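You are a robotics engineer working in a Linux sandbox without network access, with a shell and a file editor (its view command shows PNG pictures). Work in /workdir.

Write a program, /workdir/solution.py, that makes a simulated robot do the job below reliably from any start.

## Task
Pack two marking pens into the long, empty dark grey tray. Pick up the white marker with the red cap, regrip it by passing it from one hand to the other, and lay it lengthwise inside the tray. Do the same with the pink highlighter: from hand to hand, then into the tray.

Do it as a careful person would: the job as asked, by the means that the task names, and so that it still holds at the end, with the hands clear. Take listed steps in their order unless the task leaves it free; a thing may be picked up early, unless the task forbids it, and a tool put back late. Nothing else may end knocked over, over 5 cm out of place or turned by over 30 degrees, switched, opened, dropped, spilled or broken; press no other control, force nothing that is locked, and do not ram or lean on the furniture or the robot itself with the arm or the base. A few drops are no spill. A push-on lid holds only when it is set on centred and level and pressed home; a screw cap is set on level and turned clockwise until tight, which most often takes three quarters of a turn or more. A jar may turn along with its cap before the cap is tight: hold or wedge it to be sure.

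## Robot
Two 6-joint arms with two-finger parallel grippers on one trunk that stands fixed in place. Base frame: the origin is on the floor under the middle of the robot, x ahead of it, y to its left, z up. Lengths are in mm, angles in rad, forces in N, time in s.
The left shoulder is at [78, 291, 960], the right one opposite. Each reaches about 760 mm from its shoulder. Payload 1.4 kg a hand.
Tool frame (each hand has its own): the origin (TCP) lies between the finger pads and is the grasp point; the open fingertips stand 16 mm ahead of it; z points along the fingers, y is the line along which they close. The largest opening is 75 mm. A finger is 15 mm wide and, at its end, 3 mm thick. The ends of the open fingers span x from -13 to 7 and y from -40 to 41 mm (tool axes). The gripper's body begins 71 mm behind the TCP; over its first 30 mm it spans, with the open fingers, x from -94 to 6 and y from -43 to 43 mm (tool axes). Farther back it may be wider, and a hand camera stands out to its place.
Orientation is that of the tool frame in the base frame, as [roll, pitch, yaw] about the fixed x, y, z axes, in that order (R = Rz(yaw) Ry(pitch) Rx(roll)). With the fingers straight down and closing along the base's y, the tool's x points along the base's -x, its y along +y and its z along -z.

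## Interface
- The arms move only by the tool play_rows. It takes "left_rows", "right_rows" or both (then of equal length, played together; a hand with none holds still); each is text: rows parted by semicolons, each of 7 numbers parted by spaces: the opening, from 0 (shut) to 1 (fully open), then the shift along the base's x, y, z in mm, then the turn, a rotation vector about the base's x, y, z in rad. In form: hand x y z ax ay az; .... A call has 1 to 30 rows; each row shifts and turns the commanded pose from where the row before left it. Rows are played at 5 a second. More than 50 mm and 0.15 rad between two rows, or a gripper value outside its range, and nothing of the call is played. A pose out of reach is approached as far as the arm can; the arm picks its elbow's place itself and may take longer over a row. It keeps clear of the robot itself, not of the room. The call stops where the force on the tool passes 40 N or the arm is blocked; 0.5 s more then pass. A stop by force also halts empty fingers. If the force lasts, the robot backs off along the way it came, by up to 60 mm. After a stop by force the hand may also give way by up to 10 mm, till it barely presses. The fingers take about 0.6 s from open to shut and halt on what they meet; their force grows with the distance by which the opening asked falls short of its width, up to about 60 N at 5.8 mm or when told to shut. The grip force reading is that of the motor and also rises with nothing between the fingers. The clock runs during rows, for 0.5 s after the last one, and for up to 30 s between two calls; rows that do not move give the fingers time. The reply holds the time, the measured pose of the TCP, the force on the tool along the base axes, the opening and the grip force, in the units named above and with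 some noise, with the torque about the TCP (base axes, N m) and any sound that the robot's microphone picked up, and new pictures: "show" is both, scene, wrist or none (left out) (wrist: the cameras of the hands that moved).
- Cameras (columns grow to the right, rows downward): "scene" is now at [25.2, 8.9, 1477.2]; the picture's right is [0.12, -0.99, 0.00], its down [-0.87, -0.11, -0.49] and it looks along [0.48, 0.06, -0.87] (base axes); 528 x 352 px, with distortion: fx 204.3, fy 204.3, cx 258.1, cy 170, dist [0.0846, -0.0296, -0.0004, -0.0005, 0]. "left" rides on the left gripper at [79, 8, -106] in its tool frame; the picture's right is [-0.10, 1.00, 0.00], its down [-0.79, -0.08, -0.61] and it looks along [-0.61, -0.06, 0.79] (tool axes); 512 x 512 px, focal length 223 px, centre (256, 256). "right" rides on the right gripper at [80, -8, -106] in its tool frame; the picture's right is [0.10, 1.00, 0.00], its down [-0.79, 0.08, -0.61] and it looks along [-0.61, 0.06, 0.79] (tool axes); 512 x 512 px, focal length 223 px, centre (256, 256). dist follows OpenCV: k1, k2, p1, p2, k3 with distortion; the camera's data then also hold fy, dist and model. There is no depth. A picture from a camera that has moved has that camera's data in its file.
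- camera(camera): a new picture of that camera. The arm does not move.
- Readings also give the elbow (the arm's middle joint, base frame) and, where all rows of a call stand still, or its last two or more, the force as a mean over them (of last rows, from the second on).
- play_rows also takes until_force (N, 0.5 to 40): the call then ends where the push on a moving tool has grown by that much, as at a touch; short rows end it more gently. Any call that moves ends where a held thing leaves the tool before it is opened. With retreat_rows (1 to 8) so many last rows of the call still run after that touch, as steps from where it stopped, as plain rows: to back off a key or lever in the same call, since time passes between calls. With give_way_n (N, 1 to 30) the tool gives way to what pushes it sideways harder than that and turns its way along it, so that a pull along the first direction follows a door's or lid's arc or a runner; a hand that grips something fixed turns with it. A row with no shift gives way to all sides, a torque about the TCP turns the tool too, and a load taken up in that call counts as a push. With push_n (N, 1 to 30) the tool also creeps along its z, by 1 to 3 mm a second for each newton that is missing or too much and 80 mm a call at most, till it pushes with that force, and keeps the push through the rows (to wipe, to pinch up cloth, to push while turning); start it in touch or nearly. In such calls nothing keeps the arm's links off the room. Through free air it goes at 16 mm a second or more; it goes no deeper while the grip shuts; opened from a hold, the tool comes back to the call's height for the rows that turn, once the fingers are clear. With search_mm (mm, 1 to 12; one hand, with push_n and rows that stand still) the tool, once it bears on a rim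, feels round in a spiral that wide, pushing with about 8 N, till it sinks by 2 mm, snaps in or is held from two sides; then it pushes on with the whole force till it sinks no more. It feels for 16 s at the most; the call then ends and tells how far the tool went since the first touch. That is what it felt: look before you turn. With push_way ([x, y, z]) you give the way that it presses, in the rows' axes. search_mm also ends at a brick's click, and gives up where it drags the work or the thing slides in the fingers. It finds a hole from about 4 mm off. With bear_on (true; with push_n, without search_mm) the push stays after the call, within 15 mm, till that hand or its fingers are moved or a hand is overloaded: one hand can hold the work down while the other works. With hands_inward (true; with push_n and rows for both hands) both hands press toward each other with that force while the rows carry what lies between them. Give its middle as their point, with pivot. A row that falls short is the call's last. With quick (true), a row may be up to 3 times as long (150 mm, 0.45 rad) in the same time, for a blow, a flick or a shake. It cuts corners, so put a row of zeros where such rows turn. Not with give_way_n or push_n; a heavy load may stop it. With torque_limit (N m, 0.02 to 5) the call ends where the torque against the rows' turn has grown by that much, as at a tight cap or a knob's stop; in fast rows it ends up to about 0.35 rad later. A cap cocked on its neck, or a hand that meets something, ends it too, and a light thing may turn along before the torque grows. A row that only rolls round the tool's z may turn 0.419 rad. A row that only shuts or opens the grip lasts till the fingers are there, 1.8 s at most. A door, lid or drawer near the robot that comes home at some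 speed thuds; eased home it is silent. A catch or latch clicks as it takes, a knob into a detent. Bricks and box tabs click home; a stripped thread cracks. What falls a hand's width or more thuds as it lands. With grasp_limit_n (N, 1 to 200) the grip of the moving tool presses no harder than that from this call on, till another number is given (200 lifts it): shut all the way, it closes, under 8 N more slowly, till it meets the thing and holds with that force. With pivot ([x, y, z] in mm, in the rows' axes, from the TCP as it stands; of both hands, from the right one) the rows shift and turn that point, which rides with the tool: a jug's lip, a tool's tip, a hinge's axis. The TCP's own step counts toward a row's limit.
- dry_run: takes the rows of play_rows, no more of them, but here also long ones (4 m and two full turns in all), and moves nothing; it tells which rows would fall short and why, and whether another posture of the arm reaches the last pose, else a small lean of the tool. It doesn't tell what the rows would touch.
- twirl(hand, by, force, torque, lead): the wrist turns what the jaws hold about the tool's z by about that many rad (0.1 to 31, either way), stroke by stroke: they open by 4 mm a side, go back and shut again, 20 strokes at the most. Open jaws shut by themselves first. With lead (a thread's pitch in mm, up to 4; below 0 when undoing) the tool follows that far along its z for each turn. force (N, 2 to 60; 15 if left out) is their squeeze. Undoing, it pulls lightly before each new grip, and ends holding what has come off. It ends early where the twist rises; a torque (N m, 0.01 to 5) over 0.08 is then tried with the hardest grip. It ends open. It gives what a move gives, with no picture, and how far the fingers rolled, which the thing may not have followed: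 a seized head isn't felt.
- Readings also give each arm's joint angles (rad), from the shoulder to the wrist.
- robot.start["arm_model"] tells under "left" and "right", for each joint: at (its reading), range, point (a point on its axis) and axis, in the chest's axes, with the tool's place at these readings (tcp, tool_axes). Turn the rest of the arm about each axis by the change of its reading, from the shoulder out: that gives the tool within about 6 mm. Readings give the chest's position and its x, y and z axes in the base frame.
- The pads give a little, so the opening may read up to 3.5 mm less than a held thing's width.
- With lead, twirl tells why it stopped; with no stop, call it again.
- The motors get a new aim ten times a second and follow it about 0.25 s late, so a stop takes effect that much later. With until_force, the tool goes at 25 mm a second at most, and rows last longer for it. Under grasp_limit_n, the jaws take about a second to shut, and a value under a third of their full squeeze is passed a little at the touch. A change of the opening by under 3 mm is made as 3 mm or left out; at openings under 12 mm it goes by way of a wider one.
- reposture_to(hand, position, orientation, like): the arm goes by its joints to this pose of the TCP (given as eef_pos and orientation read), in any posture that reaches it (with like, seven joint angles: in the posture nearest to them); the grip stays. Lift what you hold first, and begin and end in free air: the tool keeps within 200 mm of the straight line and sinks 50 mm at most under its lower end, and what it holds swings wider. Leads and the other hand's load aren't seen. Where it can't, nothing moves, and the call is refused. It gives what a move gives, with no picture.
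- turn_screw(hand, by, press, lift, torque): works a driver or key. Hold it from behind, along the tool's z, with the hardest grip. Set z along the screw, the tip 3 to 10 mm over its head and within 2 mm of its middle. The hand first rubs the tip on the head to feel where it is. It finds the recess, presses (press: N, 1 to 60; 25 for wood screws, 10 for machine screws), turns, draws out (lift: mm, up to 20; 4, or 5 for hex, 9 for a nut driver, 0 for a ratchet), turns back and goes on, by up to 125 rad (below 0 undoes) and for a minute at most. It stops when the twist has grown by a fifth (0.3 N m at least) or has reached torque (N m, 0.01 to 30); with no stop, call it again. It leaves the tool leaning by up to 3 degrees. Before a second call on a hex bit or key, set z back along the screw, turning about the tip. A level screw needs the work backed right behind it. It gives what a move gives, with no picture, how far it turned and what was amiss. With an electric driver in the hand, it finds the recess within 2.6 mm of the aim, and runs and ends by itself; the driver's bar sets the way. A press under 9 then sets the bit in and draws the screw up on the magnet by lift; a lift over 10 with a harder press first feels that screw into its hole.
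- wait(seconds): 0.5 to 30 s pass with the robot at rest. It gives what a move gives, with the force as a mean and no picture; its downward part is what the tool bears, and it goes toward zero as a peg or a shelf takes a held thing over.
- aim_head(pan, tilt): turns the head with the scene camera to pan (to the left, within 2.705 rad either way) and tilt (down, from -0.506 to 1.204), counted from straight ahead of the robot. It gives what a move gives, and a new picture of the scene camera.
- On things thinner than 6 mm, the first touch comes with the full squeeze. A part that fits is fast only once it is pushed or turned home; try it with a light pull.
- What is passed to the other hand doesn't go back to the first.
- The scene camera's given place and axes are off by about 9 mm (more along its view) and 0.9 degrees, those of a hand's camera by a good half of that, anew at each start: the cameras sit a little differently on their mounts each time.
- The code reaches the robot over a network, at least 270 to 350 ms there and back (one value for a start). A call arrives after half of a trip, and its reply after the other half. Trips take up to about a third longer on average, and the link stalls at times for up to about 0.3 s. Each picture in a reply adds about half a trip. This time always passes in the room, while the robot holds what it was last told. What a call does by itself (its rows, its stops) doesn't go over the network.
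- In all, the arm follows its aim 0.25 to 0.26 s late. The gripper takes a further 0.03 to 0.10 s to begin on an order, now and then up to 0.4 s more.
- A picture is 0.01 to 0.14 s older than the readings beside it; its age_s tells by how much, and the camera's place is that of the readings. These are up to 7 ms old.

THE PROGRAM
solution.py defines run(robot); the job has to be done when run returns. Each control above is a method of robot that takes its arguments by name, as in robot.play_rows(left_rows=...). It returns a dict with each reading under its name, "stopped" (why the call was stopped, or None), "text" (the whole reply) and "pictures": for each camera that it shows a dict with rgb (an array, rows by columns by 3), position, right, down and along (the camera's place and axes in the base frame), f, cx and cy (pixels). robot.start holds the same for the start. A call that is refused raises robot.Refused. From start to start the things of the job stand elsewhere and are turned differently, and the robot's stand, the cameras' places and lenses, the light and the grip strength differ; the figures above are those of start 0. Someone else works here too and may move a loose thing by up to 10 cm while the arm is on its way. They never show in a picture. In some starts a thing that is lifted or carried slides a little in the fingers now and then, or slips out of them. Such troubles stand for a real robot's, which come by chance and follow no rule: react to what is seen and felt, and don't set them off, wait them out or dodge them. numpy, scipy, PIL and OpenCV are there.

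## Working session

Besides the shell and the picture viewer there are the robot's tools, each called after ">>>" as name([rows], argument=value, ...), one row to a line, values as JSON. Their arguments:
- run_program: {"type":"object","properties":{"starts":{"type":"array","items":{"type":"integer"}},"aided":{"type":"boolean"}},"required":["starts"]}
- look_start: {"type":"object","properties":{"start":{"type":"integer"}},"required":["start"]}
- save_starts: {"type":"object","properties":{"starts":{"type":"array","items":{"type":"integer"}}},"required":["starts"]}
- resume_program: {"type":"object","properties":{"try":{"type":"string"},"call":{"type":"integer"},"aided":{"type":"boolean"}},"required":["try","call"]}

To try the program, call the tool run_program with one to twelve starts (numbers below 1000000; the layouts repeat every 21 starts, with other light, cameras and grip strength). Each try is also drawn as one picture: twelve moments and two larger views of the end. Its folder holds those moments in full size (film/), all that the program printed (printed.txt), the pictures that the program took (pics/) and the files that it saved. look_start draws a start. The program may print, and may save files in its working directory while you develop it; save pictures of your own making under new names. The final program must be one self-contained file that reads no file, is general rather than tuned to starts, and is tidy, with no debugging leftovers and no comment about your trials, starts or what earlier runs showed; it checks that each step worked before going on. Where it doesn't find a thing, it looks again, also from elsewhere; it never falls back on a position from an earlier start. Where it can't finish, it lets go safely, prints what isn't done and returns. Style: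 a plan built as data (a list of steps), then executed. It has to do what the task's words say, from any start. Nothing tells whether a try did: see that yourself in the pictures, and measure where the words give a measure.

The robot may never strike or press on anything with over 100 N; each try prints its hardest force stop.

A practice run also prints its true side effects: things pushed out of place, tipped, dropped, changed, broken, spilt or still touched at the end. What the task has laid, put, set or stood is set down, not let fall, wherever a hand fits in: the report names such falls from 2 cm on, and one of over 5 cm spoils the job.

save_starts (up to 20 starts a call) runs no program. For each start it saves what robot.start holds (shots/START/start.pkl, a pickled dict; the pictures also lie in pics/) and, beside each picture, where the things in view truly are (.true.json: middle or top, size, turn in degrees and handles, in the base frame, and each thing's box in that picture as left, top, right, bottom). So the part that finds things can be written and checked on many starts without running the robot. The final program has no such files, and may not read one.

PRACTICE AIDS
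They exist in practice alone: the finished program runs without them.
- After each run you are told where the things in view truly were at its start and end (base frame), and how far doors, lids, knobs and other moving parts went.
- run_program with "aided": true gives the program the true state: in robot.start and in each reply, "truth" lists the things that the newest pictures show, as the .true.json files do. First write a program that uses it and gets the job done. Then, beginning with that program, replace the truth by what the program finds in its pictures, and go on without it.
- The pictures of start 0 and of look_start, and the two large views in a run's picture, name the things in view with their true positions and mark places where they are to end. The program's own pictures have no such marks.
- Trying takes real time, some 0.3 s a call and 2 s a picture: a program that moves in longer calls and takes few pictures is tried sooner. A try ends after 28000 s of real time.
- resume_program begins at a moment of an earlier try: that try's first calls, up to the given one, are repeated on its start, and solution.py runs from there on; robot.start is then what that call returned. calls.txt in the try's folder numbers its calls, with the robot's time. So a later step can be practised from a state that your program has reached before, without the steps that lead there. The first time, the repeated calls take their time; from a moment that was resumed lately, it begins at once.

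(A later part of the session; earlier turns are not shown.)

```bash
cd /workdir && grep -B4 -A4 SETBACK runs/010_start20/trace.txt | cut -c1-170; echo ======; grep -B22 SETBACK runs/010_start9/trace.txt | cut -c1-170; echo =====;  grep -B6 SETBACK runs/010_start16/trace.txt | grep -v "\['" | cut -c1-170
```

```text
19 47.4 pick_up r [ 524.3 -359.8  827.6] [-77.  -0.  -8.] F [1.5, -0.9, -1.8] gap 15.7  
       ['mark 515 -326 818 y104.0 t4', 'craf 523 -46 759 y37.0 t0', 'high 569 187 758 y168.0 t0']
       fit white [ 517.3 -328.4  818.5] yaw 103 tilt -4 d [ 0.5 -0.3 -0.9] q 0.82 seen 0.61 | off -32 pitch -4 depth 8.5 y 0.1
20 52.5 hand_over r [ 500.7 -229.1  828.2] [-19.  47.  -5.] F [0.8, -0.3, 1.4] gap 0.0 stopped in row 18 (right hand): the held thing left the tool; the commanded pose is
!!! SETBACK stopped in row 18 (right hand): the held thing left the tool; the commanded pose is now the measured one
21 53.9 recover/_back_off r [ 500.7 -228.9  828.2] [-19.  47.  -5.] F [0.8, 0.1, 0.7] gap 40.0  
22 56.3 recover/_back_off r [ 477.7 -274.7  873.4] [-19.  46.  -4.] F [0.7, 0.6, -1.8] gap 40.0  
23 60.6 find/_search_views/_park r [ 280.6 -448.5  949.5] [ 0.  0. -0.] F [3.6, -0.6, 0.8] gap 75.1  
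       24 {'pan': 0.0, 'tilt': 0.95} ['mark 512 -204 758 y132.0 t54', 'craf 523 -46 759 y37.0 t0', 'high 569 187 758 y168.0 t0']
--
63 161.1 pick_up/_grasp l [602.3 173.1 776.8] [-14.  -0. -19.] F [2.8, -0.1, 1.7] gap 14.6  
64 163.5 pick_up l [598.9 174.  845.1] [-14.  -0. -19.] F [-20.3, 5.2, -2.3] gap 14.6  
65 164.5 pick_up l [579.5 179.2 812.3] [-14.  -0. -13.] F [12.0, -2.1, -1.3] gap 14.6 stopped in row 1 (left hand): the force on the tool passed its limit at 40 N (the re
       ['mark 519 -31 764 y-144.0 t108', 'craf 528 -47 759 y38.0 t0', 'high 526 197 787 y169.0 t9']
!!! SETBACK stopped in row 1 (left hand): the force on the tool passed its limit at 40 N (the readings are from after the stop); the commanded pose is now the measured on
66 168.0 pick_up/_close_in l [578.9 179.2 880.2] [-13.   0. -19.] F [14.9, -3.1, 1.4] gap 74.5  
67 169.0 pick_up/_close_in l [578.5 179.2 879.4] [-13.   0. -19.] F [10.8, -2.6, 0.6] gap 74.5  
       ['mark 519 -31 764 y-144.0 t108', 'craf 528 -47 759 y38.0 t0', 'high 539 195 758 y168.0 t0']
       find pink  [552.1 188.  766.9] yaw 167 tilt -2 d [-21.9   8.4   8.6] q 0.93 seen 1.00 | off -34 pitch -17 depth -96.4 y 2.0
--
       ['mark 519 -31 764 y-144.0 t108', 'craf 528 -47 759 y38.0 t0', 'high 539 195 758 y168.0 t0']
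       fit pink  [543.3 189.6 761.2] yaw 167 tilt -2 d [-1.3 -0.5 -1.9] q 0.87 seen 1.00 | off -31 pitch -10 depth 7.2 y 0.9
72 180.1 pick_up/_grasp l [572.1 184.2 770.4] [-13.   0. -13.] F [-8.5, 2.1, 2.2] gap 14.9  
73 183.4 pick_up l [571.8 183.  835.8] [-13.  -0. -12.] F [3.7, -1.0, 0.8] gap 0.0 stopped in row 7 (left hand): the held thing left the tool; the commanded pose is now t
!!! SETBACK stopped in row 7 (left hand): the held thing left the tool; the commanded pose is now the measured one
74 184.8 recover/_back_off l [570.4 183.3 832.8] [-13.  -0. -12.] F [9.7, -1.7, -1.4] gap 40.0  
75 187.3 recover/_back_off l [573.6 182.  854.1] [-13.  -0. -14.] F [11.6, -2.9, -1.5] gap 40.0 stopped in row 7 (left hand): the force on the tool passed its limit at 40
!!! SETBACK stopped in row 7 (left hand): the force on the tool passed its limit at 40 N (the readings are from after the stop); the commanded pose is now the measured on
76 190.6 pick_up/_close_in l [559.1 187.7 882.6] [-13.  -0. -13.] F [11.7, -3.2, 1.4] gap 75.1  
77 191.7 pick_up/_close_in l [557.7 188.  880.7] [-13.  -0. -13.] F [10.1, -2.0, 0.8] gap 75.1  
       ['mark 519 -31 764 y-144.0 t108', 'craf 528 -47 759 y38.0 t0', 'high 538 195 758 y168.0 t0']
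       find pink  [554.2 189.6 768.3] yaw 167 tilt -1 d [ 9.5 -0.5 10. ] q 0.91 seen 1.00 | off -7 pitch -12 depth -96.9 y 0.9
======
74 178.6 lay_in_tray/_close_in r [574.5  38.7 811.8] [-17.  10. -36.] F [-6.8, -5.8, 0.8] gap 12.0  
75 179.6 lay_in_tray/_close_in r [574.5  38.8 811.8] [-17.  10. -36.] F [-6.7, -6.9, -0.5] gap 12.0  
       ['mark 540 5 762 y-23.0 t162', 'craf 551 29 759 y159.0 t0', 'high 516 56 796 y152.0 t111']
       fit pink  [554.7  49.4 803.8] yaw 161 tilt -3 d [0.8 2.7 0.2] q 0.56 seen 0.53 | off -30 pitch -33 depth 6.4 y 2.3
       fit tray [552.7  36.6 767.2] yaw 162 tilt -2 d [ 0.4 -1.  -1.7] q 0.79 seen 0.59 
       find white [536.4  12.8 771.1] yaw -20 tilt 3 d [-5.   2.8  1.5] q 0.92 seen 0.89 | in tray [ 8.  27.5  5.2] yaw 178 tilt 1
76 184.1 lay_in_tray/_put_down r [579.8  48.5 783. ] [-17.  13. -35.] F [-1.5, -0.2, 3.1] gap 12.0  
77 185.9 lay_in_tray/_put_down r [579.9  48.8 781.6] [-17.  13. -35.] F [0.5, 1.2, 1.2] gap 12.0  
78 187.3 lay_in_tray/_put_down r [580.9  49.  783.3] [-17.  14. -35.] F [-1.8, -0.1, 0.2] gap 27.0  
79 189.7 lay_in_tray/_put_down r [583.1  49.2 851.7] [-17.  14. -36.] F [-1.3, -0.1, -1.1] gap 27.0  
80 192.3 inspect r [517.1  27.3 880. ] [-18.   6. -28.] F [4.3, 3.4, 0.2] gap 74.7  
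81 193.3 inspect r [517.   27.3 880.1] [-18.   6. -28.] F [3.9, 2.0, -0.2] gap 74.7  
       ['mark 537 -4 763 y-24.0 t162', 'craf 550 24 759 y158.0 t0', 'high 517 65 771 y155.0 t108']
       find tray [549.9  36.4 769.3] yaw 161 tilt -1 d [-2.8 -0.2 10.6] q 0.76 seen 1.00 
       find pink  [512.5  75.4 779.9] yaw 159 tilt 6 d [-42.4  23.8   8.2] q 0.83 seen 0.95 | in tray [ 47.6 -24.8  12.2] yaw -2 tilt 8
       find white [536.2   6.9 774.1] yaw -20 tilt 2 d [ 2.8 -6.1 -0.7] q 0.91 seen 1.00 | in tray [ 3.4 32.4  4.3] yaw 179 tilt 1
82 198.1 inspect r [532.9  32.3 852.7] [-18.   4. -28.] F [-5.0, -3.0, 0.9] gap 74.7  
83 199.1 inspect r [533.   32.6 853.2] [-18.   4. -28.] F [-2.7, -1.4, 0.2] gap 74.7  
       ['mark 537 -4 763 y-24.0 t162', 'craf 550 24 759 y158.0 t0', 'high 517 65 771 y155.0 t108']
       find tray [555.   36.7 769.5] yaw 161 tilt -1 d [ 5.1  0.3 10.8] q 0.70 seen 1.00 
       find pink  [517.8  75.9 779.7] yaw 158 tilt 6 d [-42.4  24.    8. ] q 0.86 seen 0.93 | in tray [ 47.7 -24.7  12. ] yaw -2 tilt 8
       find white [541.6   7.1 773.5] yaw -20 tilt 3 d [ 0.4 -0.2 -1.1] q 0.92 seen 1.00 | in tray [ 3.  32.4  3.2] yaw 179 tilt 1
!!! SETBACK the pink highlighter does not lie lengthwise in the tray
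=====
       fit white [ 452.9 -170.1  805.2] yaw -139 tilt 19 d [-16.7   1.2  -1.7] q 0.61 seen 1.00 | off 23 pitch -64 depth -15.7 y -1.5
22 61.5 hand_over/_check_grip/_put_back r [ 445.9 -201.2  836.9] [  0.  -0. -34.] F [0.0, -0.1, -1.2] gap 18.9  
23 64.3 hand_over/_check_grip/_put_back/_put_down r [ 448.3 -200.3  780.4] [ -0.   0. -35.] F [0.1, 0.2, 1.8] gap 18.9  
24 66.2 hand_over/_check_grip/_put_back/_put_down r [ 447.1 -200.3  780. ] [ -0.   0. -34.] F [1.9, 0.4, -1.5] gap 18.9  
25 67.6 hand_over/_check_grip/_put_back/_put_down r [ 447.5 -199.9  780.2] [  0.   0. -34.] F [2.6, 1.0, 0.1] gap 26.9  
26 69.9 hand_over/_check_grip/_put_back/_put_down r [ 448.7 -200.1  841.2] [ -0.  -0. -34.] F [-0.2, 0.1, -2.7] gap 26.9  
!!! SETBACK the white marker has slid in the fingers
--
       fit pink  [584.9 187.5 816.5] yaw -159 tilt -3 d [ 7.3  1.9 -5. ] q 0.76 seen 0.53 | off 36 pitch -17 depth 1.6 y -1.1
77 203.6 pick_up/_check_grip/_put_back l [540.9 174.9 828.8] [ 20.  -5. -17.] F [6.2, -2.1, -1.2] gap 15.7  
78 206.7 pick_up/_check_grip/_put_back/_put_down l [544.4 169.3 774.3] [ 21.  -5. -17.] F [-6.5, 1.7, 3.5] gap 15.7  
79 208.5 pick_up/_check_grip/_put_back/_put_down l [544.6 170.5 774.9] [ 21.  -5. -17.] F [-1.6, 0.2, 0.7] gap 15.7  
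80 210.0 pick_up/_check_grip/_put_back/_put_down l [544.1 170.6 774.8] [ 21.  -5. -17.] F [-2.1, 0.3, 0.1] gap 26.7  
81 212.4 pick_up/_check_grip/_put_back/_put_down l [544.1 169.7 831.9] [ 21.  -5. -17.] F [-0.1, 0.3, -3.2] gap 26.7  
!!! SETBACK the pink highlighter has slid in the fingers
--
       fit pink  [548.2 170.9 808.1] yaw -160 tilt 34 d [-22.4  -7.7   5.5] q 0.58 seen 0.97 | off 6 pitch -54 depth -3.0 y 0.6
94 248.2 pick_up/_check_grip/_put_back l [561.9 173.7 829.6] [ 20.   0. -35.] F [7.5, -2.2, -2.0] gap 15.5  
95 251.2 pick_up/_check_grip/_put_back/_put_down l [573.8 173.7 789.5] [ 21.  -1. -38.] F [-1.5, 1.0, 3.9] gap 15.5  
96 253.1 pick_up/_check_grip/_put_back/_put_down l [574.1 174.5 789.9] [ 21.  -1. -38.] F [-1.8, 0.4, 1.1] gap 15.5  
97 254.5 pick_up/_check_grip/_put_back/_put_down l [572.3 174.8 788.6] [ 21.  -1. -38.] F [1.7, -0.4, -0.1] gap 27.6  
98 257.0 pick_up/_check_grip/_put_back/_put_down l [574.2 173.5 851.3] [ 21.  -1. -38.] F [8.0, -2.9, -1.1] gap 27.6  
!!! SETBACK the pink highlighter has slid in the fingers
```

```bash
cd /workdir && cat build.sh && wc -l src/*.py && cat src/f_job.py
```

```text
#!/bin/bash
cd /workdir
cat src/a_geom.py src/b_things.py src/c1_view.py src/c2_fit.py src/c3_find.py src/d_arms.py src/e_plan.py src/f_job.py "$@" > solution.py
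python3 -c "import solution" && wc solution.py
  151 src/a_geom.py
   89 src/b_things.py
  100 src/c1_view.py
   73 src/c2_fit.py
   54 src/c3_find.py
  132 src/d_arms.py
   53 src/dbg.py
   87 src/e_plan.py
  362 src/f_job.py
 1101 total


# ---------------------------------------------------------------- the steps of the job

PARK = (280, 450, 950)
# Places of the left hand, mirrored for the right, from which its camera overlooks the desk.
LOOKOUTS = ((370, 440, 905), (390, 300, 890), (390, 150, 890))
HEAD_AIMS = ((0.0, 0.95), (0.5, 0.9), (-0.5, 0.9))
DESK_FRONT = 350.0
HOLDING_GAP = 11.0
RELEASE_GAP = 27.0
# The stages of an approach: stance, clearance, gap of the fingers, and the misalignment that may remain.
PICK_STAGES = ((Grip.over, 100, FULL_GAP, 55), (Grip.on, 35, 40, 14))
TAKE_STAGES = ((Grip.on, 80, 60, 35), (Grip.on, 30, 44, 12), (Grip.on, 0, 44, 8))
LAY_STAGES = ((Grip.over, 90, 0, 50), (Grip.on, 32, 0, 14))


def upright(hand, place):
    return pose(np.multiply(place, (1, SIDE[hand], 1)), FINGERS_DOWN)


def on_desk(thing, frame):
    return flat_pose((*frame[:2, 3], DESK_HEIGHT + thing.half_height), yaw_of(frame))


def lies_lengthwise(pen, local):
    """Whether a pen, posed so in the tray's frame, lies along the tray on its floor."""
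    ends = np.abs(transform(local, grid((-pen.half_length, pen.half_length), (0,), (0,)))).max(0)
    inside = ends[0] < TRAY.half_length + 1 and ends[1] < TRAY.half_width - 2
    return inside and local[2, 3] < 10 and abs(local[1, 0]) < 0.22 and abs(local[2, 0]) < 0.09


class Job:
    """What the robot knows of the things, and the steps that it can take."""

    def __init__(self, robot):
        self.arms = Arms(robot)
        self.eyes = Eyes(robot, self.arms)
        self.free_depth = None
        self.places = {}     # thing: where it last lay
        self.misses = []     # (thing, place) where a closer look did not show it
        self.taker = {}      # pen: the hand to which it has been passed
        self.packed = {}     # pen: its pose in the tray's frame
        self.hand = self.pen = self.grip = None     # which hand holds which pen, and how

    # The steps.

    def calibrate(self, hand):
        self._park(OTHER[hand])
        for place in LOOKOUTS:
            self.arms.move(hand, upright(hand, place), gap=FULL_GAP)
            if self.eyes.calibrate(hand) > 0.45:
                return
        if self.eyes.mount_quality[hand] < 0.33:
            raise Setback(f"the {hand} camera does not show its fingers clearly")

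    def find(self, thing):
        found = []
        for view in self._search_views():
            self.free_depth = self.free_depth or bare_depth(view)
            reach = (self.free_depth - DESK_FRONT) / 2
            middle = np.array([DESK_FRONT + reach, 0, DESK_HEIGHT + thing.half_height])
            for score, frame in likely_places(view, thing, middle, (reach, 700)):
                misses = sum(t is thing and np.linalg.norm((frame - f)[:2, 3]) < 60 for t, f in self.misses)
                found.append((score - 0.15 * misses, frame))
            score, frame = max(found, key=lambda entry: entry[0])
            if score > 0.42:
                break
        if score < 0.2:
            raise Setback(f"the {thing} is nowhere to be seen")
        self._note(thing, frame)

    def pick_up(self, pen):
        hand, end = min(product([self.taker[pen]] if pen in self.taker else HANDS, (NEAR, FAR)),
                        key=lambda choice: self._effort(pen, *choice))
        self._park(OTHER[hand])
        grip, lying = self._close_in(hand, PICK_STAGES,
                                     aim=lambda: (self._taking(hand, end, pen, self.places[pen])[1], self.places[pen]),
                                     look=lambda view, stage: self._locate(view, pen))
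        self.arms.touch_down(hand, grip.on(lying))
        seen = fit(self.eyes.from_hand(hand), pen, lying, (5, 5, 5, 0, 0.05, 0.05))
        reached = Grip.between(self.arms.tool(hand), seen.frame)
        if seen.quality < 0.3 or reached.depth < 0:
            raise Setback(f"the fingers did not come down round the {pen}")
        self._grasp(hand, pen, reached)
        self.packed.pop(pen, None)
        self.arms.move(hand, shifted(grip.on(lying), 60 * UP))
        self._check_grip(self.eyes.from_hand(hand))

    def hand_over(self, pen):
        giver, taker = self.hand, OTHER[self.hand]
        self._park(taker)
        pitch = self._taking(taker, -self.grip.end, pen, self._lane(pen))[1].pitch
        self.places[pen] = on_desk(pen, meeting := self._meeting(pitch))
        self.arms.move(giver, passing(self.grip, giver).on(meeting))
        offered = [self._check_grip(self.eyes.from_hand(giver))]
        second = self._second_grip(pitch)

        def look(view, stage):
            seen = fit(view, pen, offered[-1], np.multiply((8, 8, 8, 0, 0.04, 0.04), 1 if stage else 3))
            if seen.quality < 0.2:
                raise Setback(f"the {taker} hand does not see the {pen} that it is to take")
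            offered.append(seen.frame)

        self.arms.move(taker, second.on(offered[0], 140))
        self._close_in(taker, TAKE_STAGES, aim=lambda: (second, offered[-1]), look=look)
        self._grasp(taker, pen, Grip.between(self.arms.tool(taker), offered[-1]))
        self.taker[pen] = taker

    def lay_in_tray(self, pen):
        hand = self.hand
        self._back_off(OTHER[hand])
        self._park(OTHER[hand])

        def look(view, stage):
            held = self._check_grip(view)
            view.hide([Outline(view, pen, held).pixels(held)])
            if stage and (seen := fit(view, TRAY, self.places[TRAY], (2, 5, 5, 0.02, 0.02, 0.02))).quality > 0.5:
                self.places[TRAY] = seen.frame
            else:
                self._locate(view, TRAY)
            self._survey_tray(view, self.packed)

        grip, lane = self._close_in(hand, LAY_STAGES,
                                    aim=lambda: (self._laying(self._lane(pen)), self._lane(pen)), look=look)
        self._put_down(grip, lane)

    def inspect(self, pen):
        hand = self.taker[pen]
        outlook = self._choose(hand, self.places[TRAY], Grip(pitch=-0.2), LAYING_PITCHES, 0.5)[1]
        for clearance in (110, 75):
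            self.arms.move(hand, outlook.over(self.places[TRAY], clearance), gap=FULL_GAP)
            self._locate(view := self.eyes.from_hand(hand), TRAY)
            amiss = self._survey_tray(view, dict.fromkeys([pen, *self.packed]))
            if not amiss:
                return
        raise Setback(f"the {amiss[0]} does not lie lengthwise in the tray", lost=amiss[0])

    def withdraw(self, hand):
        self._park(hand)
        if not self._is_parked(hand):
            raise Setback(f"the {hand} hand has not come clear")

    # After a setback.

    def recover(self):
        """Bring the empty hands out into free air; gives the pen that has slipped out, if one has."""
        slipped = None
        if self.pen and self.arms.gap(self.hand) < HOLDING_GAP:
            slipped, self.hand, self.pen = self.pen, None, None
        for hand in HANDS:
            if hand != self.hand:
                self._back_off(hand)
        return slipped

    def give_up(self):
        self.recover()
        if self.pen:
            self._park(OTHER[self.hand])
            self._put_back()
        for hand in HANDS:
            self._park(hand)

    # Looking.

    def _search_views(self):
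        """Views of the desk, from the head and then from the empty hands."""
        empty = [hand for hand in HANDS if hand != self.hand]
        for hand in empty:
            self._park(hand)
        if self.pen:
            self.arms.move(self.hand, upright(self.hand, (470, 330, 850)))
        for pan, tilt in HEAD_AIMS:
            yield self.eyes.from_head(pan, tilt)
        for hand in empty:
            for place in LOOKOUTS[::2]:
                self.arms.move(hand, upright(hand, place), gap=FULL_GAP)
                yield self.eyes.from_hand(hand)
            self._park(hand)

    def _note(self, thing, frame):
        if thing is TRAY and frame[:3, 0] @ self.places.get(TRAY, frame)[:3, 0] < 0:
            frame = reversed_pose(frame)
        self.places[thing] = frame

    def _locate(self, view, thing):
        seen = find_lying(view, thing, on_desk(thing, self.places[thing]))
        if seen.quality < 0.45:
            self.misses.append((thing, self.places[thing]))
            raise Setback(f"the {thing} is not seen where it was", lost=thing)
        self._note(thing, seen.frame)

    def _survey_tray(self, view, pens):
        """Note where these pens are in the tray; gives those not seen to lie as they should."""
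        tray, amiss = self.places[TRAY], []
        for pen in pens:
            seen = find_lying(view, pen, tray @ self.packed[pen] if pen in self.packed else self._lane(pen))
            if seen.quality > 0.35 and seen.seen > 0.4 and lies_lengthwise(pen, inverse(tray) @ seen.frame):
                self.packed[pen] = inverse(tray) @ seen.frame
            else:
                amiss.append(pen)
        return amiss

    def _check_grip(self, view):
        """See how the held pen sits in the fingers now; gives its pose."""
        pen, tool = self.pen, self.arms.tool(self.hand)
        if self.arms.gap(self.hand) < HOLDING_GAP:
            raise Setback(f"the {pen} has slipped out of the fingers")
        sightings = []
        for droop in (0, 0.35, 0.7, 1.1):
            drooped = replace(self.grip, pitch=self.grip.pitch - self.grip.end * droop)
            sightings.append(fit(view, pen, drooped.pen_in(tool), (8, 1.5, 8, 0, 0.15, 0.02)))
            if sightings[-1].quality > 0.55:
                break
        seen = max(sightings, key=lambda sighting: sighting.quality)
        if seen.quality > 0.25:
            self.grip = Grip.between(tool, seen.frame)
        if pen not in self.taker and not self.grip.fit_to_pass():
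            self._put_back()
            raise Setback(f"the {pen} has slid in the fingers", lost=pen)
        return replace(self.grip, roll=-lean_of(tool)[1]).pen_in(tool)

    # Choosing.

    def _choose(self, hand, lying, wanted, pitches, pitch_play):
        return best_grip(self.arms.model[hand], self.arms.tool(hand), lying, wanted, pitches, pitch_play,
                         self.free_depth)

    def _taking(self, hand, end, pen, lying):
        return self._choose(hand, lying, Grip.at_end(end, pen.half_width), PITCHES[end][::2], 0.5)

    def _laying(self, place):
        return self._choose(self.hand, place, self.grip, LAYING_PITCHES, 0.04)[1]

    def _effort(self, pen, hand, end):
        """A cost for picking the pen up with this hand at this end, and for laying it down after."""
        layer, laid_end = (hand, end) if pen in self.taker else (OTHER[hand], -end)
        across = SIDE[hand] * (self.places[TRAY] - self.places[pen])[1, 3] / 200
        return (self._taking(hand, end, pen, self.places[pen])[0]
                + self._taking(layer, laid_end, pen, self._lane(pen))[0] + across)

    def _lane(self, pen):
        """Where the pen is to lie: along the tray, to one side, with room for the fingers."""
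        taken = next((local[1, 3] for other, local in self.packed.items() if other is not pen), -20)
        side = -np.copysign(np.clip(40 - abs(taken), 16, 25), taken)
        return self.places[TRAY] @ pose((0, side, TRAY_FLOOR - TRAY.half_height + pen.half_width))

    def _second_grip(self, pitch):
        offset = self.grip.offset - self.grip.end * max(GRIP_SPACING, abs(self.grip.offset) + 20)
        return passing(replace(self.grip, offset=offset, pitch=pitch, depth=10.5), OTHER[self.hand])

    def _meeting(self, pitch):
        """The pen's pose for the handover: low over bare desk, and within both hands' reach."""
        giver, taker, second = self.hand, OTHER[self.hand], self._second_grip(pitch)
        spots = grid((440, 460, 480), np.arange(-200, 201, 20), (DESK_HEIGHT + HANDOVER_HEIGHT,))
        frames = flat_pose(spots, np.pi - self.grip.facing)
        cost = (awkwardness(self.arms.model[giver], [passing(self.grip, giver).on(frames, c) for c in (0, 70)],
                            self.free_depth)
                + awkwardness(self.arms.model[taker], [second.on(frames, c) for c in (0, 140)], self.free_depth)
                + (((spots[:, :2] - (480, 0)) / (60, 200)) ** 2).sum(1)
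                + np.abs(spots[:, 1] - self.places[self.pen][1, 3]) / 200)
        for thing, frame in self.places.items():
            if thing is not self.pen:
                axis = transform(inverse(frame) @ frames, grid((-60, 0, 60), (0,), (0,)))[..., :2]
                beyond = np.maximum(np.abs(axis) - (thing.half_length, thing.half_width), 0)
                cost += 5 * ramp(np.linalg.norm(beyond, axis=-1).min(1), 90, 0) ** 2
        return frames[cost.argmin()]

    # Moving.

    def _is_parked(self, hand):
        return distance(self.arms.tool(hand), upright(hand, PARK)) < 40

    def _park(self, hand):
        if not self._is_parked(hand):
            self.arms.move(hand, upright(hand, PARK), gap=FULL_GAP)

    def _back_off(self, hand):
        """If the hand is down among the things, let go and draw it back."""
        tool = self.arms.tool(hand)
        if tool[2, 3] < DESK_HEIGHT + 95:
            if self.arms.gap(hand) < RELEASE_GAP - 2:
                self.arms.set_gap(hand, 40)
            self.arms.move(hand, drawn_back(tool, 70))

    def _close_in(self, hand, stages, aim, look):
        """Approach stage by stage, looking after each move; gives the grip and the place aimed at."""
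        stage, (grip, place) = 0, aim()
        for _ in range(len(stages) + 5):
            stance, clearance, gap, tolerance = stages[stage]
            self.arms.move(hand, stance(grip, place, clearance), gap=gap)
            look(self.eyes.from_hand(hand), stage)
            grip, place = aim()
            off = distance(self.arms.tool(hand), stance(grip, place, clearance))
            if off < tolerance:
                stage += 1
                if stage == len(stages):
                    return grip, place
            elif stage and off > stages[0][3]:
                self.arms.move(hand, drawn_back(self.arms.tool(hand), stages[0][1] - clearance))
                stage = 0
        raise Setback(f"the {hand} hand does not get to its place")

    def _grasp(self, hand, pen, grip):
        self.arms.set_gap(hand, 0)
        if not HOLDING_GAP < self.arms.gap(hand) < RELEASE_GAP - 3:
            raise Setback(f"the {hand} hand did not get hold of the {pen}")
        self.hand, self.pen, self.grip = hand, pen, grip

    def _put_down(self, grip, place):
        hand = self.hand
        self.arms.touch_down(hand, grip.on(place))
        self.arms.move(hand, shifted(self.arms.tool(hand), 1.5 * UP))
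        if self.arms.gap(hand) < HOLDING_GAP:
            raise Setback(f"the {self.pen} has slipped out of the fingers")
        self.arms.set_gap(hand, RELEASE_GAP)
        self.hand = self.pen = None
        self.arms.move(hand, shifted(self.arms.tool(hand), 60 * UP))

    def _put_back(self):
        place = self.places[self.pen]
        grip = self._laying(place)
        self.arms.move(self.hand, grip.on(place, 50))
        self._put_down(grip, place)


# ---------------------------------------------------------------- the plan

SETBACK_LIMIT = 16
PLAN = [
    ("calibrate", "left"), ("calibrate", "right"),
    ("find", TRAY), ("find", MARKER), ("find", HIGHLIGHTER),
    ("pick_up", MARKER), ("hand_over", MARKER), ("lay_in_tray", MARKER), ("inspect", MARKER),
    ("pick_up", HIGHLIGHTER), ("hand_over", HIGHLIGHTER), ("lay_in_tray", HIGHLIGHTER), ("inspect", HIGHLIGHTER),
    ("withdraw", "left"), ("withdraw", "right"),
]


def run(robot):
    """Work through the plan. A step that fails is tried again; a lost thing's steps are done anew."""
    job, done, setbacks = Job(robot), set(), []
    while len(done) < len(PLAN) and len(setbacks) < SETBACK_LIMIT:
        try:
            if setbacks:
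                lost = {job.recover(), getattr(setbacks[-1], "lost", None)}
                done = {(action, subject) for action, subject in done if subject not in lost or action == "hand_over"}
            for action, subject in PLAN:
                if (action, subject) not in done:
                    getattr(job, action)(subject)
                    done.add((action, subject))
        except (Setback, robot.Refused) as setback:
            print(f"Setback: {setback}")
            setbacks.append(setback)
    undone = [f"{action} {subject}".replace("_", " ") for action, subject in PLAN if (action, subject) not in done]
    if not undone:
        print("Both pens were passed from hand to hand and lie lengthwise in the tray.")
        return
    try:
        job.give_up()
    except (Setback, robot.Refused) as setback:
        print(f"Could not withdraw: {setback}")
    print("Not done: " + "; ".join(undone))
```

```bash
cd /workdir && cat src/a_geom.py src/b_things.py src/d_arms.py src/e_plan.py
```

```text
"""Pack the marker and the highlighter into the tray, each passed from hand to hand.

Lengths are in mm and angles in rad. A pose is a 4 x 4 matrix; the x axis of a thing's pose
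runs along its length. The head camera finds the things, and the hand cameras, each
calibrated on its own fingers, guide the last centimetres of every move.
"""
from dataclasses import dataclass, replace
from itertools import product

import cv2
import numpy as np
from numpy.linalg import inv as inverse
from scipy.optimize import least_squares
from scipy.spatial.transform import Rotation

HANDS = ("left", "right")
SIDE = {"left": 1.0, "right": -1.0}
OTHER = {"left": "right", "right": "left"}
AHEAD, ACROSS, UP = np.eye(3)
FINGERS_DOWN = np.diag([-1.0, 1.0, -1.0])


# ---------------------------------------------------------------- geometry

def unit(v):
    v = np.asarray(v, float)
    return v / np.maximum(np.linalg.norm(v, axis=-1, keepdims=True), 1e-9)


def pose(position=(0, 0, 0), axes=np.eye(3)):
    position, axes = np.asarray(position, float), np.asarray(axes, float)
    result = np.zeros(np.broadcast_shapes(position.shape[:-1], axes.shape[:-2]) + (4, 4))
    result[..., :3, :3], result[..., :3, 3], result[..., 3, 3] = axes, position, 1
    return result


def turn(vector):
    return Rotation.from_rotvec(vector).as_matrix()


def flat_pose(position, yaw):
    return pose(position, turn(np.multiply.outer(yaw, UP)))


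def reversed_pose(frame):
    return frame @ flat_pose((0, 0, 0), np.pi)


def yaw_of(frame):
    return np.arctan2(frame[1, 0], frame[0, 0])


def shifted(frame, shift):
    """The pose moved along the base's axes."""
    return pose(shift) @ frame


def drawn_back(frame, distance):
    """The tool pose moved back along its own fingers."""
    return frame @ pose((0, 0, -distance))


def transform(frame, points):
    return np.asarray(points, float) @ np.swapaxes(frame[..., :3, :3], -1, -2) + frame[..., None, :3, 3]


def step_between(start, end):
    """Shift and rotation vector, in base axes, that lead from one pose to the other."""
    rotation = end[..., :3, :3] @ np.swapaxes(start[..., :3, :3], -1, -2)
    shift = end[..., :3, 3] - start[..., :3, 3]
    return np.concatenate([shift, Rotation.from_matrix(rotation).as_rotvec()], -1)


def stepped(frame, step):
    return pose(frame[..., :3, 3] + step[..., :3], turn(step[..., 3:]) @ frame[..., :3, :3])


def distance(start, end):
    """How far apart two poses are, a turn counting as it moves a point 100 mm out."""
    return np.linalg.norm(step_between(start, end) * (1, 1, 1, 100, 100, 100), axis=-1)


def lean_of(tool):
    """The tool's yaw, roll and pitch, counted from fingers straight down."""
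    return Rotation.from_matrix(tool[:3, :3] @ FINGERS_DOWN).as_euler("ZXY")


def level_way(start, end):
    """Tool poses along a straight line, turning so that a pen held level stays level."""
    count = 2 + int(distance(start, end) / 40)
    axes = Rotation.from_euler("ZXY", np.linspace(lean_of(start), lean_of(end), count)).as_matrix() @ FINGERS_DOWN
    return pose(np.linspace(start[:3, 3], end[:3, 3], count), axes)[1:]


def grid(*axes):
    return np.array(list(product(*axes)), float)


def ramp(value, low, high):
    return np.clip((value - low) / (high - low), 0, 1)


class Kinematics:
    """Forward and inverse kinematics of one arm, for many poses at once."""

    WEIGHT = np.array([1, 1, 1, 200, 200, 200.0])
    STRAIGHT_ELBOW = 0.3

    def __init__(self, model, chest):
        limits = np.array(model["range"], float)
        self.moving = limits[:, 1] > limits[:, 0]
        self.low, self.high = limits[self.moving].T
        self.low[2] = self.STRAIGHT_ELBOW
        self.home = np.array(model["at"])[self.moving]
        self.points = np.array(model["point"])[self.moving] + chest
        self.axes = unit(np.array(model["axis"])[self.moving])
        tool_axes = Rotation.from_matrix(np.transpose(model["tool_axes"])).as_matrix()
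        self.tool = pose(np.add(model["tcp"], chest), tool_axes)

    def forward(self, joints):
        """Tool poses and Jacobians for rows of joint angles."""
        frame, axes, points = pose(np.zeros((len(joints), 3))), [], []
        for axis, point, angle in zip(self.axes, self.points, (joints - self.home).T):
            axes.append(frame[:, :3, :3] @ axis)
            points.append(frame[:, :3, :3] @ point + frame[:, :3, 3])
            rotation = turn(np.outer(angle, axis))
            frame = frame @ pose(point - rotation @ point, rotation)
        frame = frame @ self.tool
        columns = np.concatenate([np.cross(axes, frame[:, :3, 3] - points), axes], -1)
        return frame, columns.transpose(1, 2, 0)

    def solve(self, targets):
        """Joint angles that come nearest to the poses, and their room to the limits (-1: out of reach)."""
        targets = np.reshape(targets, (-1, 4, 4))
        joints = np.tile(self.home, (len(targets), 1))
        for _ in range(30):
            frame, jacobian = self.forward(joints)
            error = step_between(frame, targets) * self.WEIGHT
            miss = np.linalg.norm(error, axis=1)
            if miss.max() < 0.05:
                break
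            columns = np.swapaxes(jacobian, 1, 2) * self.WEIGHT
            for _ in range(2):
                normal = columns @ np.swapaxes(columns, 1, 2) + np.multiply.outer(50 + 20 * miss, np.eye(6))
                step = np.linalg.solve(normal, columns @ error[..., None])[..., 0]
                columns[np.where(step > 0, joints >= self.high, joints <= self.low)] = 0
            step /= np.maximum(1, np.abs(step).max(1, keepdims=True) / 0.4)
            joints = np.clip(joints + step, self.low, self.high)
        room = np.minimum(joints - self.low, self.high - joints).min(1)
        return joints, np.where(miss < 1, room, -1.0)


# ---------------------------------------------------------------- the things and the gripper

@dataclass(frozen=True)
class Thing:
    name: str

    def __str__(self):
        return self.name


@dataclass(frozen=True)
class Pen(Thing):
    """A pen: its radius along its axis, the cap last, and its bands (colour, from, to)."""
    profile: tuple
    bands: tuple
    half_width: float

    @property
    def half_length(self):
        return self.profile[-1][0]

    @property
    def half_height(self):
        return self.half_width

    def outlines(self, eye):
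        """For each band, its colour and the loop round what an eye there sees of it."""
        facing = np.arctan2(eye[2], eye[1])
        edge = np.arccos(min(self.half_width / (np.hypot(*eye[1:]) + 1e-9), 1))
        sweep = np.linspace(0, 1, 10, endpoint=False)
        for colour, start, end in self.bands:
            along, angle = [], []
            for way, first, last in ((1, start, end), (-1, end, start)):
                side = np.linspace(first, last, 2 + int(abs(last - first) / 5), endpoint=False)
                shows_face = way * eye[0] > way * last >= self.half_length
                arc = 2 * (np.pi - edge) if shows_face else -2 * edge
                along += [*side, *np.full(len(sweep), last)]
                angle += [*np.full(len(side), way * edge), *(way * (edge + arc * sweep))]
            radius, angle = np.interp(along, *zip(*self.profile)), facing + np.array(angle)
            yield colour, np.stack([along, radius * np.cos(angle), radius * np.sin(angle)], -1)


@dataclass(frozen=True)
class Tray(Thing):
    half_length: float
    half_width: float
    half_height: float
    corner: float

    @property
    def bands(self):
        return (("grey", -self.half_length, self.half_length),)

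    def outlines(self, eye):
        """The loop along the foot of the walls that face the eye and the rim of the others."""
        angle = np.linspace(0, 2 * np.pi, 96, endpoint=False)
        half = np.array([self.half_length, self.half_width])
        ray = np.stack([np.cos(angle), np.sin(angle)], -1)
        border = ray / np.abs(ray).max(1, keepdims=True) * half
        core = np.clip(border, self.corner - half, half - self.corner)
        outward = unit(border - core)
        rim = core + self.corner * outward
        faces_eye = ((eye[:2] - rim) * outward).sum(1) > 0
        yield "grey", np.column_stack([rim, np.where(faces_eye, -1, 1) * self.half_height])


MARKER = Pen("white marker", ((-67.5, 8.55), (18.7, 8.55), (19.0, 9.15), (62.0, 9.15), (67.5, 7.2)),
             (("red", -67.5, -59.3), ("white", -59.3, 18.7), ("red", 21.0, 67.5)), 8.8)
HIGHLIGHTER = Pen("pink highlighter", ((-61.0, 8.1), (17.0, 8.1), (17.5, 8.55), (55.5, 8.55), (61.0, 6.8)),
                  (("white", -61.0, -52.8), ("pink", -52.8, 61.0)), 8.3)
TRAY = Tray("tray", 86.7, 49.0, 8.7, 9.0)
TRAY_FLOOR = 3.0
DESK_HEIGHT = 750.0

FULL_GAP = 75.0
FINGERTIP = np.array([1.5, 0.0, 15.5])
# One finger as the hand camera sees it, y from its inner face: back edge, tip, outer edge.
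FINGER_OUTLINE = np.array([(-40.2, 1.1, -30.6), (-20.6, 1.1, -2.8), (-3.6, 1.1, 15.7), (6.4, 1.1, 15.4),
                           (6.4, 2.6, 15.4), (5.1, 7.6, -9.0), (6.5, 24.6, -54.3)])
# Outermost corners of the gripper's body, its camera and the wrist.
HAND_CORNERS = np.vstack([grid((-94, 6), (-48, 48), (-62, -100)),
                          grid((100,), (-22, 22), (-95, -125)),
                          grid((-85, -5), (-40, 40), (-170,))])


def both_fingers(points, gap):
    finger = np.asarray(points, float) + (0, gap / 2, 0)
    return np.array([finger, finger * (1, -1, 1)])


# ---------------------------------------------------------------- moving and looking

class Setback(Exception):
    """A step did not work. If a thing is named as lost, it has to be looked for anew."""

    def __init__(self, reason, lost=None):
        super().__init__(reason)
        self.lost = lost


class Arms:
    """Both arms. Keeps the commanded poses, and leads the soft joints by their friction."""

    FRICTION_LEAD = np.array([0.002, 0.013, 0.008, 0.008, 0.004, 0.004])
    ROW_SHIFT, ROW_TURN, CALL_ROWS = 32.0, 0.11, 30
    PRESS = 7.0

    def __init__(self, robot):
        self.robot = robot
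        self.readings = dict(robot.start)
        chest = np.array(robot.start["chest position"], float)
        self.model = {h: Kinematics(robot.start["arm_model"][h], chest) for h in HANDS}
        self.command = {h: self.tool(h) for h in HANDS}
        self.opening = {h: self.gap(h) for h in HANDS}

    def tool(self, hand):
        axes = Rotation.from_euler("xyz", self.readings[hand + "_orientation"]).as_matrix()
        return pose(self.readings[hand + "_eef_pos"], axes)

    def gap(self, hand):
        return float(self.readings[hand + "_finger_gap"])

    def move(self, hand, goal, gap=None):
        """Take the hand through free air, setting its fingers to the gap as it starts."""
        if gap is not None:
            self.opening[hand] = gap
        path, expected = self._path(hand, level_way(self.tool(hand), goal))
        self._play(hand, self._timed(path, pace=1.0))
        # A hand that ends far from its goal was commanded elsewhere than reckoned, as after a stop.
        share = ramp(distance(expected, self.tool(hand)), 1, 12)
        self.command[hand] = stepped(path[-1], share * step_between(expected, self.tool(hand)))

    def touch_down(self, hand, goal):
        """Lower the hand slowly till it bears lightly on what lies at the goal."""
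        route = [shifted(goal, height * UP) for height in (22, 8, -self.PRESS)]
        self._play(hand, self._timed(self._path(hand, route)[0], pace=0.5))

    def set_gap(self, hand, gap):
        self.opening[hand] = gap
        self._play(hand, np.array([self.command[hand]] * 3))

    def picture(self, hand):
        """Let the hand come to rest, and take a picture with its camera."""
        self._play(hand, np.array([self.command[hand]] * 2), show="wrist")
        return self.readings["pictures"][hand]

    def _path(self, hand, route):
        """The poses to command for a route, and where the hand should then come to rest."""
        model = self.model[hand]
        commanded, *joints = model.solve([self.command[hand], self.tool(hand), *route])[0]
        lead, aims = commanded - joints[0], []
        for before, after in zip(joints, joints[1:]):
            way = after - before
            limit = np.maximum(self.FRICTION_LEAD, lead * np.sign(way) * (np.abs(after - joints[0]) < 0.05))
            lead = np.clip(lead + 3 * way, -limit, limit)
            aims.append(np.clip(after + lead, model.low, model.high))
        *path, expected = model.forward(np.array([*aims, joints[-1]]))[0]
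        return np.array([self.command[hand], *path]), expected

    def _timed(self, path, pace):
        """The poses along the path, one a row, easing in and out."""
        steps = step_between(path[:-1], path[1:])
        rows = np.maximum(np.linalg.norm(steps[:, :3], axis=1) / self.ROW_SHIFT,
                          np.linalg.norm(steps[:, 3:], axis=1) / self.ROW_TURN)
        passed = np.append(0, np.cumsum(rows + 1e-6))
        clock = np.linspace(0, 1, 5 + int(1.4 * passed[-1] / pace))
        progress = np.append(clock - 0.8 * np.sin(2 * np.pi * clock) / (2 * np.pi), 1)
        place = np.interp(progress * passed[-1], passed, np.arange(len(path)))
        index = np.minimum(place.astype(int), len(steps) - 1)
        return stepped(path[index], steps[index] * (place - index)[:, None])

    def _play(self, hand, poses, **options):
        opening = np.clip(self.opening[hand] / FULL_GAP, 0, 1)
        rows = [" ".join(f"{value:.5f}" for value in (opening, *step))
                for step in step_between(poses[:-1], poses[1:])]
        for first in range(0, len(rows), self.CALL_ROWS):
            batch = rows[first:first + self.CALL_ROWS]
            self.readings.update(self.robot.play_rows(**{hand + "_rows": ";".join(batch)}, **options))
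            self.command[hand] = poses[first + len(batch)]
            if self.readings["stopped"]:
                self.command = {h: self.tool(h) for h in HANDS}
                raise Setback(self.readings["stopped"])


class Eyes:
    """The three cameras: where those on the hands truly sit, and how the wood looks to each."""

    DESK_PATCH = grid(np.arange(420, 600, 6), np.arange(-500, 500, 6), (DESK_HEIGHT,))
    FREE_ROWS = 230

    def __init__(self, robot, arms):
        self.robot, self.arms = robot, arms
        self.mount, self.mount_quality, self.wood = {}, {}, {}

    def calibrate(self, hand):
        """Place the hand's camera by its picture of the open fingers; gives the best fit so far."""
        picture, tool = self.arms.picture(hand), self.arms.tool(hand)
        view = View(picture, inverse(tool) @ stated_frame(picture))
        shift, quality = mount_shift(view, self.arms.gap(hand))
        if quality > self.mount_quality.get(hand, -1):
            self.mount[hand], self.mount_quality[hand] = shifted(view.frame, shift), quality
            pixels = view.project(transform(inverse(tool), self.DESK_PATCH))
            self.wood[hand] = view.usual_tones(pixels[pixels[:, 1] < self.FREE_ROWS])
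        return self.mount_quality[hand]

    def from_hand(self, hand):
        """A new view from the hand's camera, with the gripper itself left out."""
        tool = self.arms.tool(hand)
        view = View(self.arms.picture(hand), tool @ self.mount[hand])
        view.sort_colours(self.wood[hand])
        fingers = view.project(transform(tool, both_fingers(FINGER_OUTLINE, self.arms.gap(hand))))
        roots = fingers[:, -1]
        view.hide([*fingers, np.vstack([roots, roots + (0, 500)])])
        return view

    def from_head(self, pan, tilt):
        picture = self.robot.aim_head(pan=pan, tilt=tilt)["pictures"]["scene"]
        view = View(picture, stated_frame(picture))
        view.sort_colours(view.usual_tones(view.project(self.DESK_PATCH)))
        return view


# ---------------------------------------------------------------- choosing grips

GRIP_SPACING = 58.0
HANDOVER_ROLL = np.radians(62)
HANDOVER_HEIGHT = 75.0
NEAR, FAR = 1, -1
# By the end that a hand takes, the pitches (least, best, most) at which both hands fit on a pen.
PITCHES = {NEAR: np.radians((-35, -15, -5)), FAR: np.radians((-30, -5, 5))}
# The pitches at which the hand's camera and body stay off the desk.
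LAYING_PITCHES = np.radians((-35, 22))
OUT_OF_REACH = 1000.0


@dataclass(frozen=True)
class Grip:
    """How a hand stands to a pen.

    facing: 0 with the hand's camera on the side of the cap, else pi
    offset: from the pen's middle to the fingertips, toward the camera's side
    roll, pitch: the hand's lean about the pen's axis and along it
    depth: how far the fingertips reach past the pen's axis
    """
    facing: float = 0.0
    offset: float = 0.0
    roll: float = 0.0
    pitch: float = 0.0
    depth: float = 0.0

    @classmethod
    def at_end(cls, end, depth):
        return cls(offset=end * GRIP_SPACING / 2, pitch=PITCHES[end][1], depth=depth)

    @classmethod
    def between(cls, tool, pen):
        local = inverse(tool) @ pen
        along, to_tips = local[:3, 0] * np.sign(local[0, 0]), FINGERTIP - local[:3, 3]
        pitch = np.arctan2(along[2], along[0])
        return cls(np.pi * (local[0, 0] < 0), to_tips @ along, 0.0, pitch, to_tips @ np.cross(along, ACROSS))

    @property
    def end(self):
        return NEAR if self.offset > 0 else FAR

    def on(self, pen, clearance=0.0):
        """The tool's pose on a pen in this pose, or so far short of it."""
        rolled = pose(np.multiply.outer(self.offset, AHEAD), turn(np.multiply.outer(np.pi + self.roll, AHEAD)))
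        pitched = pose((self.depth - clearance) * UP, turn(np.multiply.outer(self.pitch, ACROSS)))
        return pen @ flat_pose((0, 0, 0), self.facing) @ rolled @ pitched @ pose(-FINGERTIP)

    def over(self, thing, clearance):
        """Like on, but moved along the thing so that the hand's camera sees all of it."""
        offset = -(32 + (clearance - self.depth) * np.sin(self.pitch)) / np.cos(self.pitch)
        return replace(self, offset=offset).on(thing, clearance)

    def pen_in(self, tool):
        return tool @ inverse(self.on(pose()))

    def fit_to_pass(self):
        least, _, most = PITCHES[self.end]
        return self.depth > 2.5 and 14 < abs(self.offset) < 52 and least - 0.15 < self.pitch < most + 0.15


def awkwardness(model, tools, free_depth):
    """A cost for each way through these tool poses: near joint limits, or over the other things."""
    tools = np.array(tools)
    room = model.solve(tools)[1].reshape(len(tools), -1).min(0)
    overhang = transform(tools, HAND_CORNERS)[..., 0].max((0, 2)) + 25 - free_depth
    return 8 * ramp(room, 0.3, 0.0) ** 2 + OUT_OF_REACH * (room < 0.02) + (np.maximum(overhang, 0) / 15) ** 2


def best_grip(model, tool, lying, wanted, pitches, pitch_play, free_depth):
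    """The cost and the grip, like the wanted one, that suit a lying pen and the arm best."""
    leans = np.radians(np.arange(-40, 41, 5))
    facing, roll, pitch = grid((0, np.pi), leans, np.unique(np.clip(wanted.pitch + leans, *pitches))).T
    grips = replace(wanted, facing=facing, roll=roll, pitch=pitch)
    swing = np.linalg.norm(step_between(tool, grips.on(lying))[:, 3:], axis=1)
    cost = (awkwardness(model, [grips.on(lying), grips.over(lying, 90)], free_depth) + (swing / 2.5) ** 2
            + (roll / 0.25) ** 2 + (roll / 0.35) ** 6 + ((pitch - wanted.pitch) / pitch_play) ** 2)
    best = cost.argmin()
    return cost[best], replace(wanted, facing=facing[best], roll=roll[best], pitch=pitch[best])


def passing(grip, hand):
    """The grip as the hand leans in from its own side on a pen that points at the robot."""
    return replace(grip, roll=SIDE[hand] * HANDOVER_ROLL)
```

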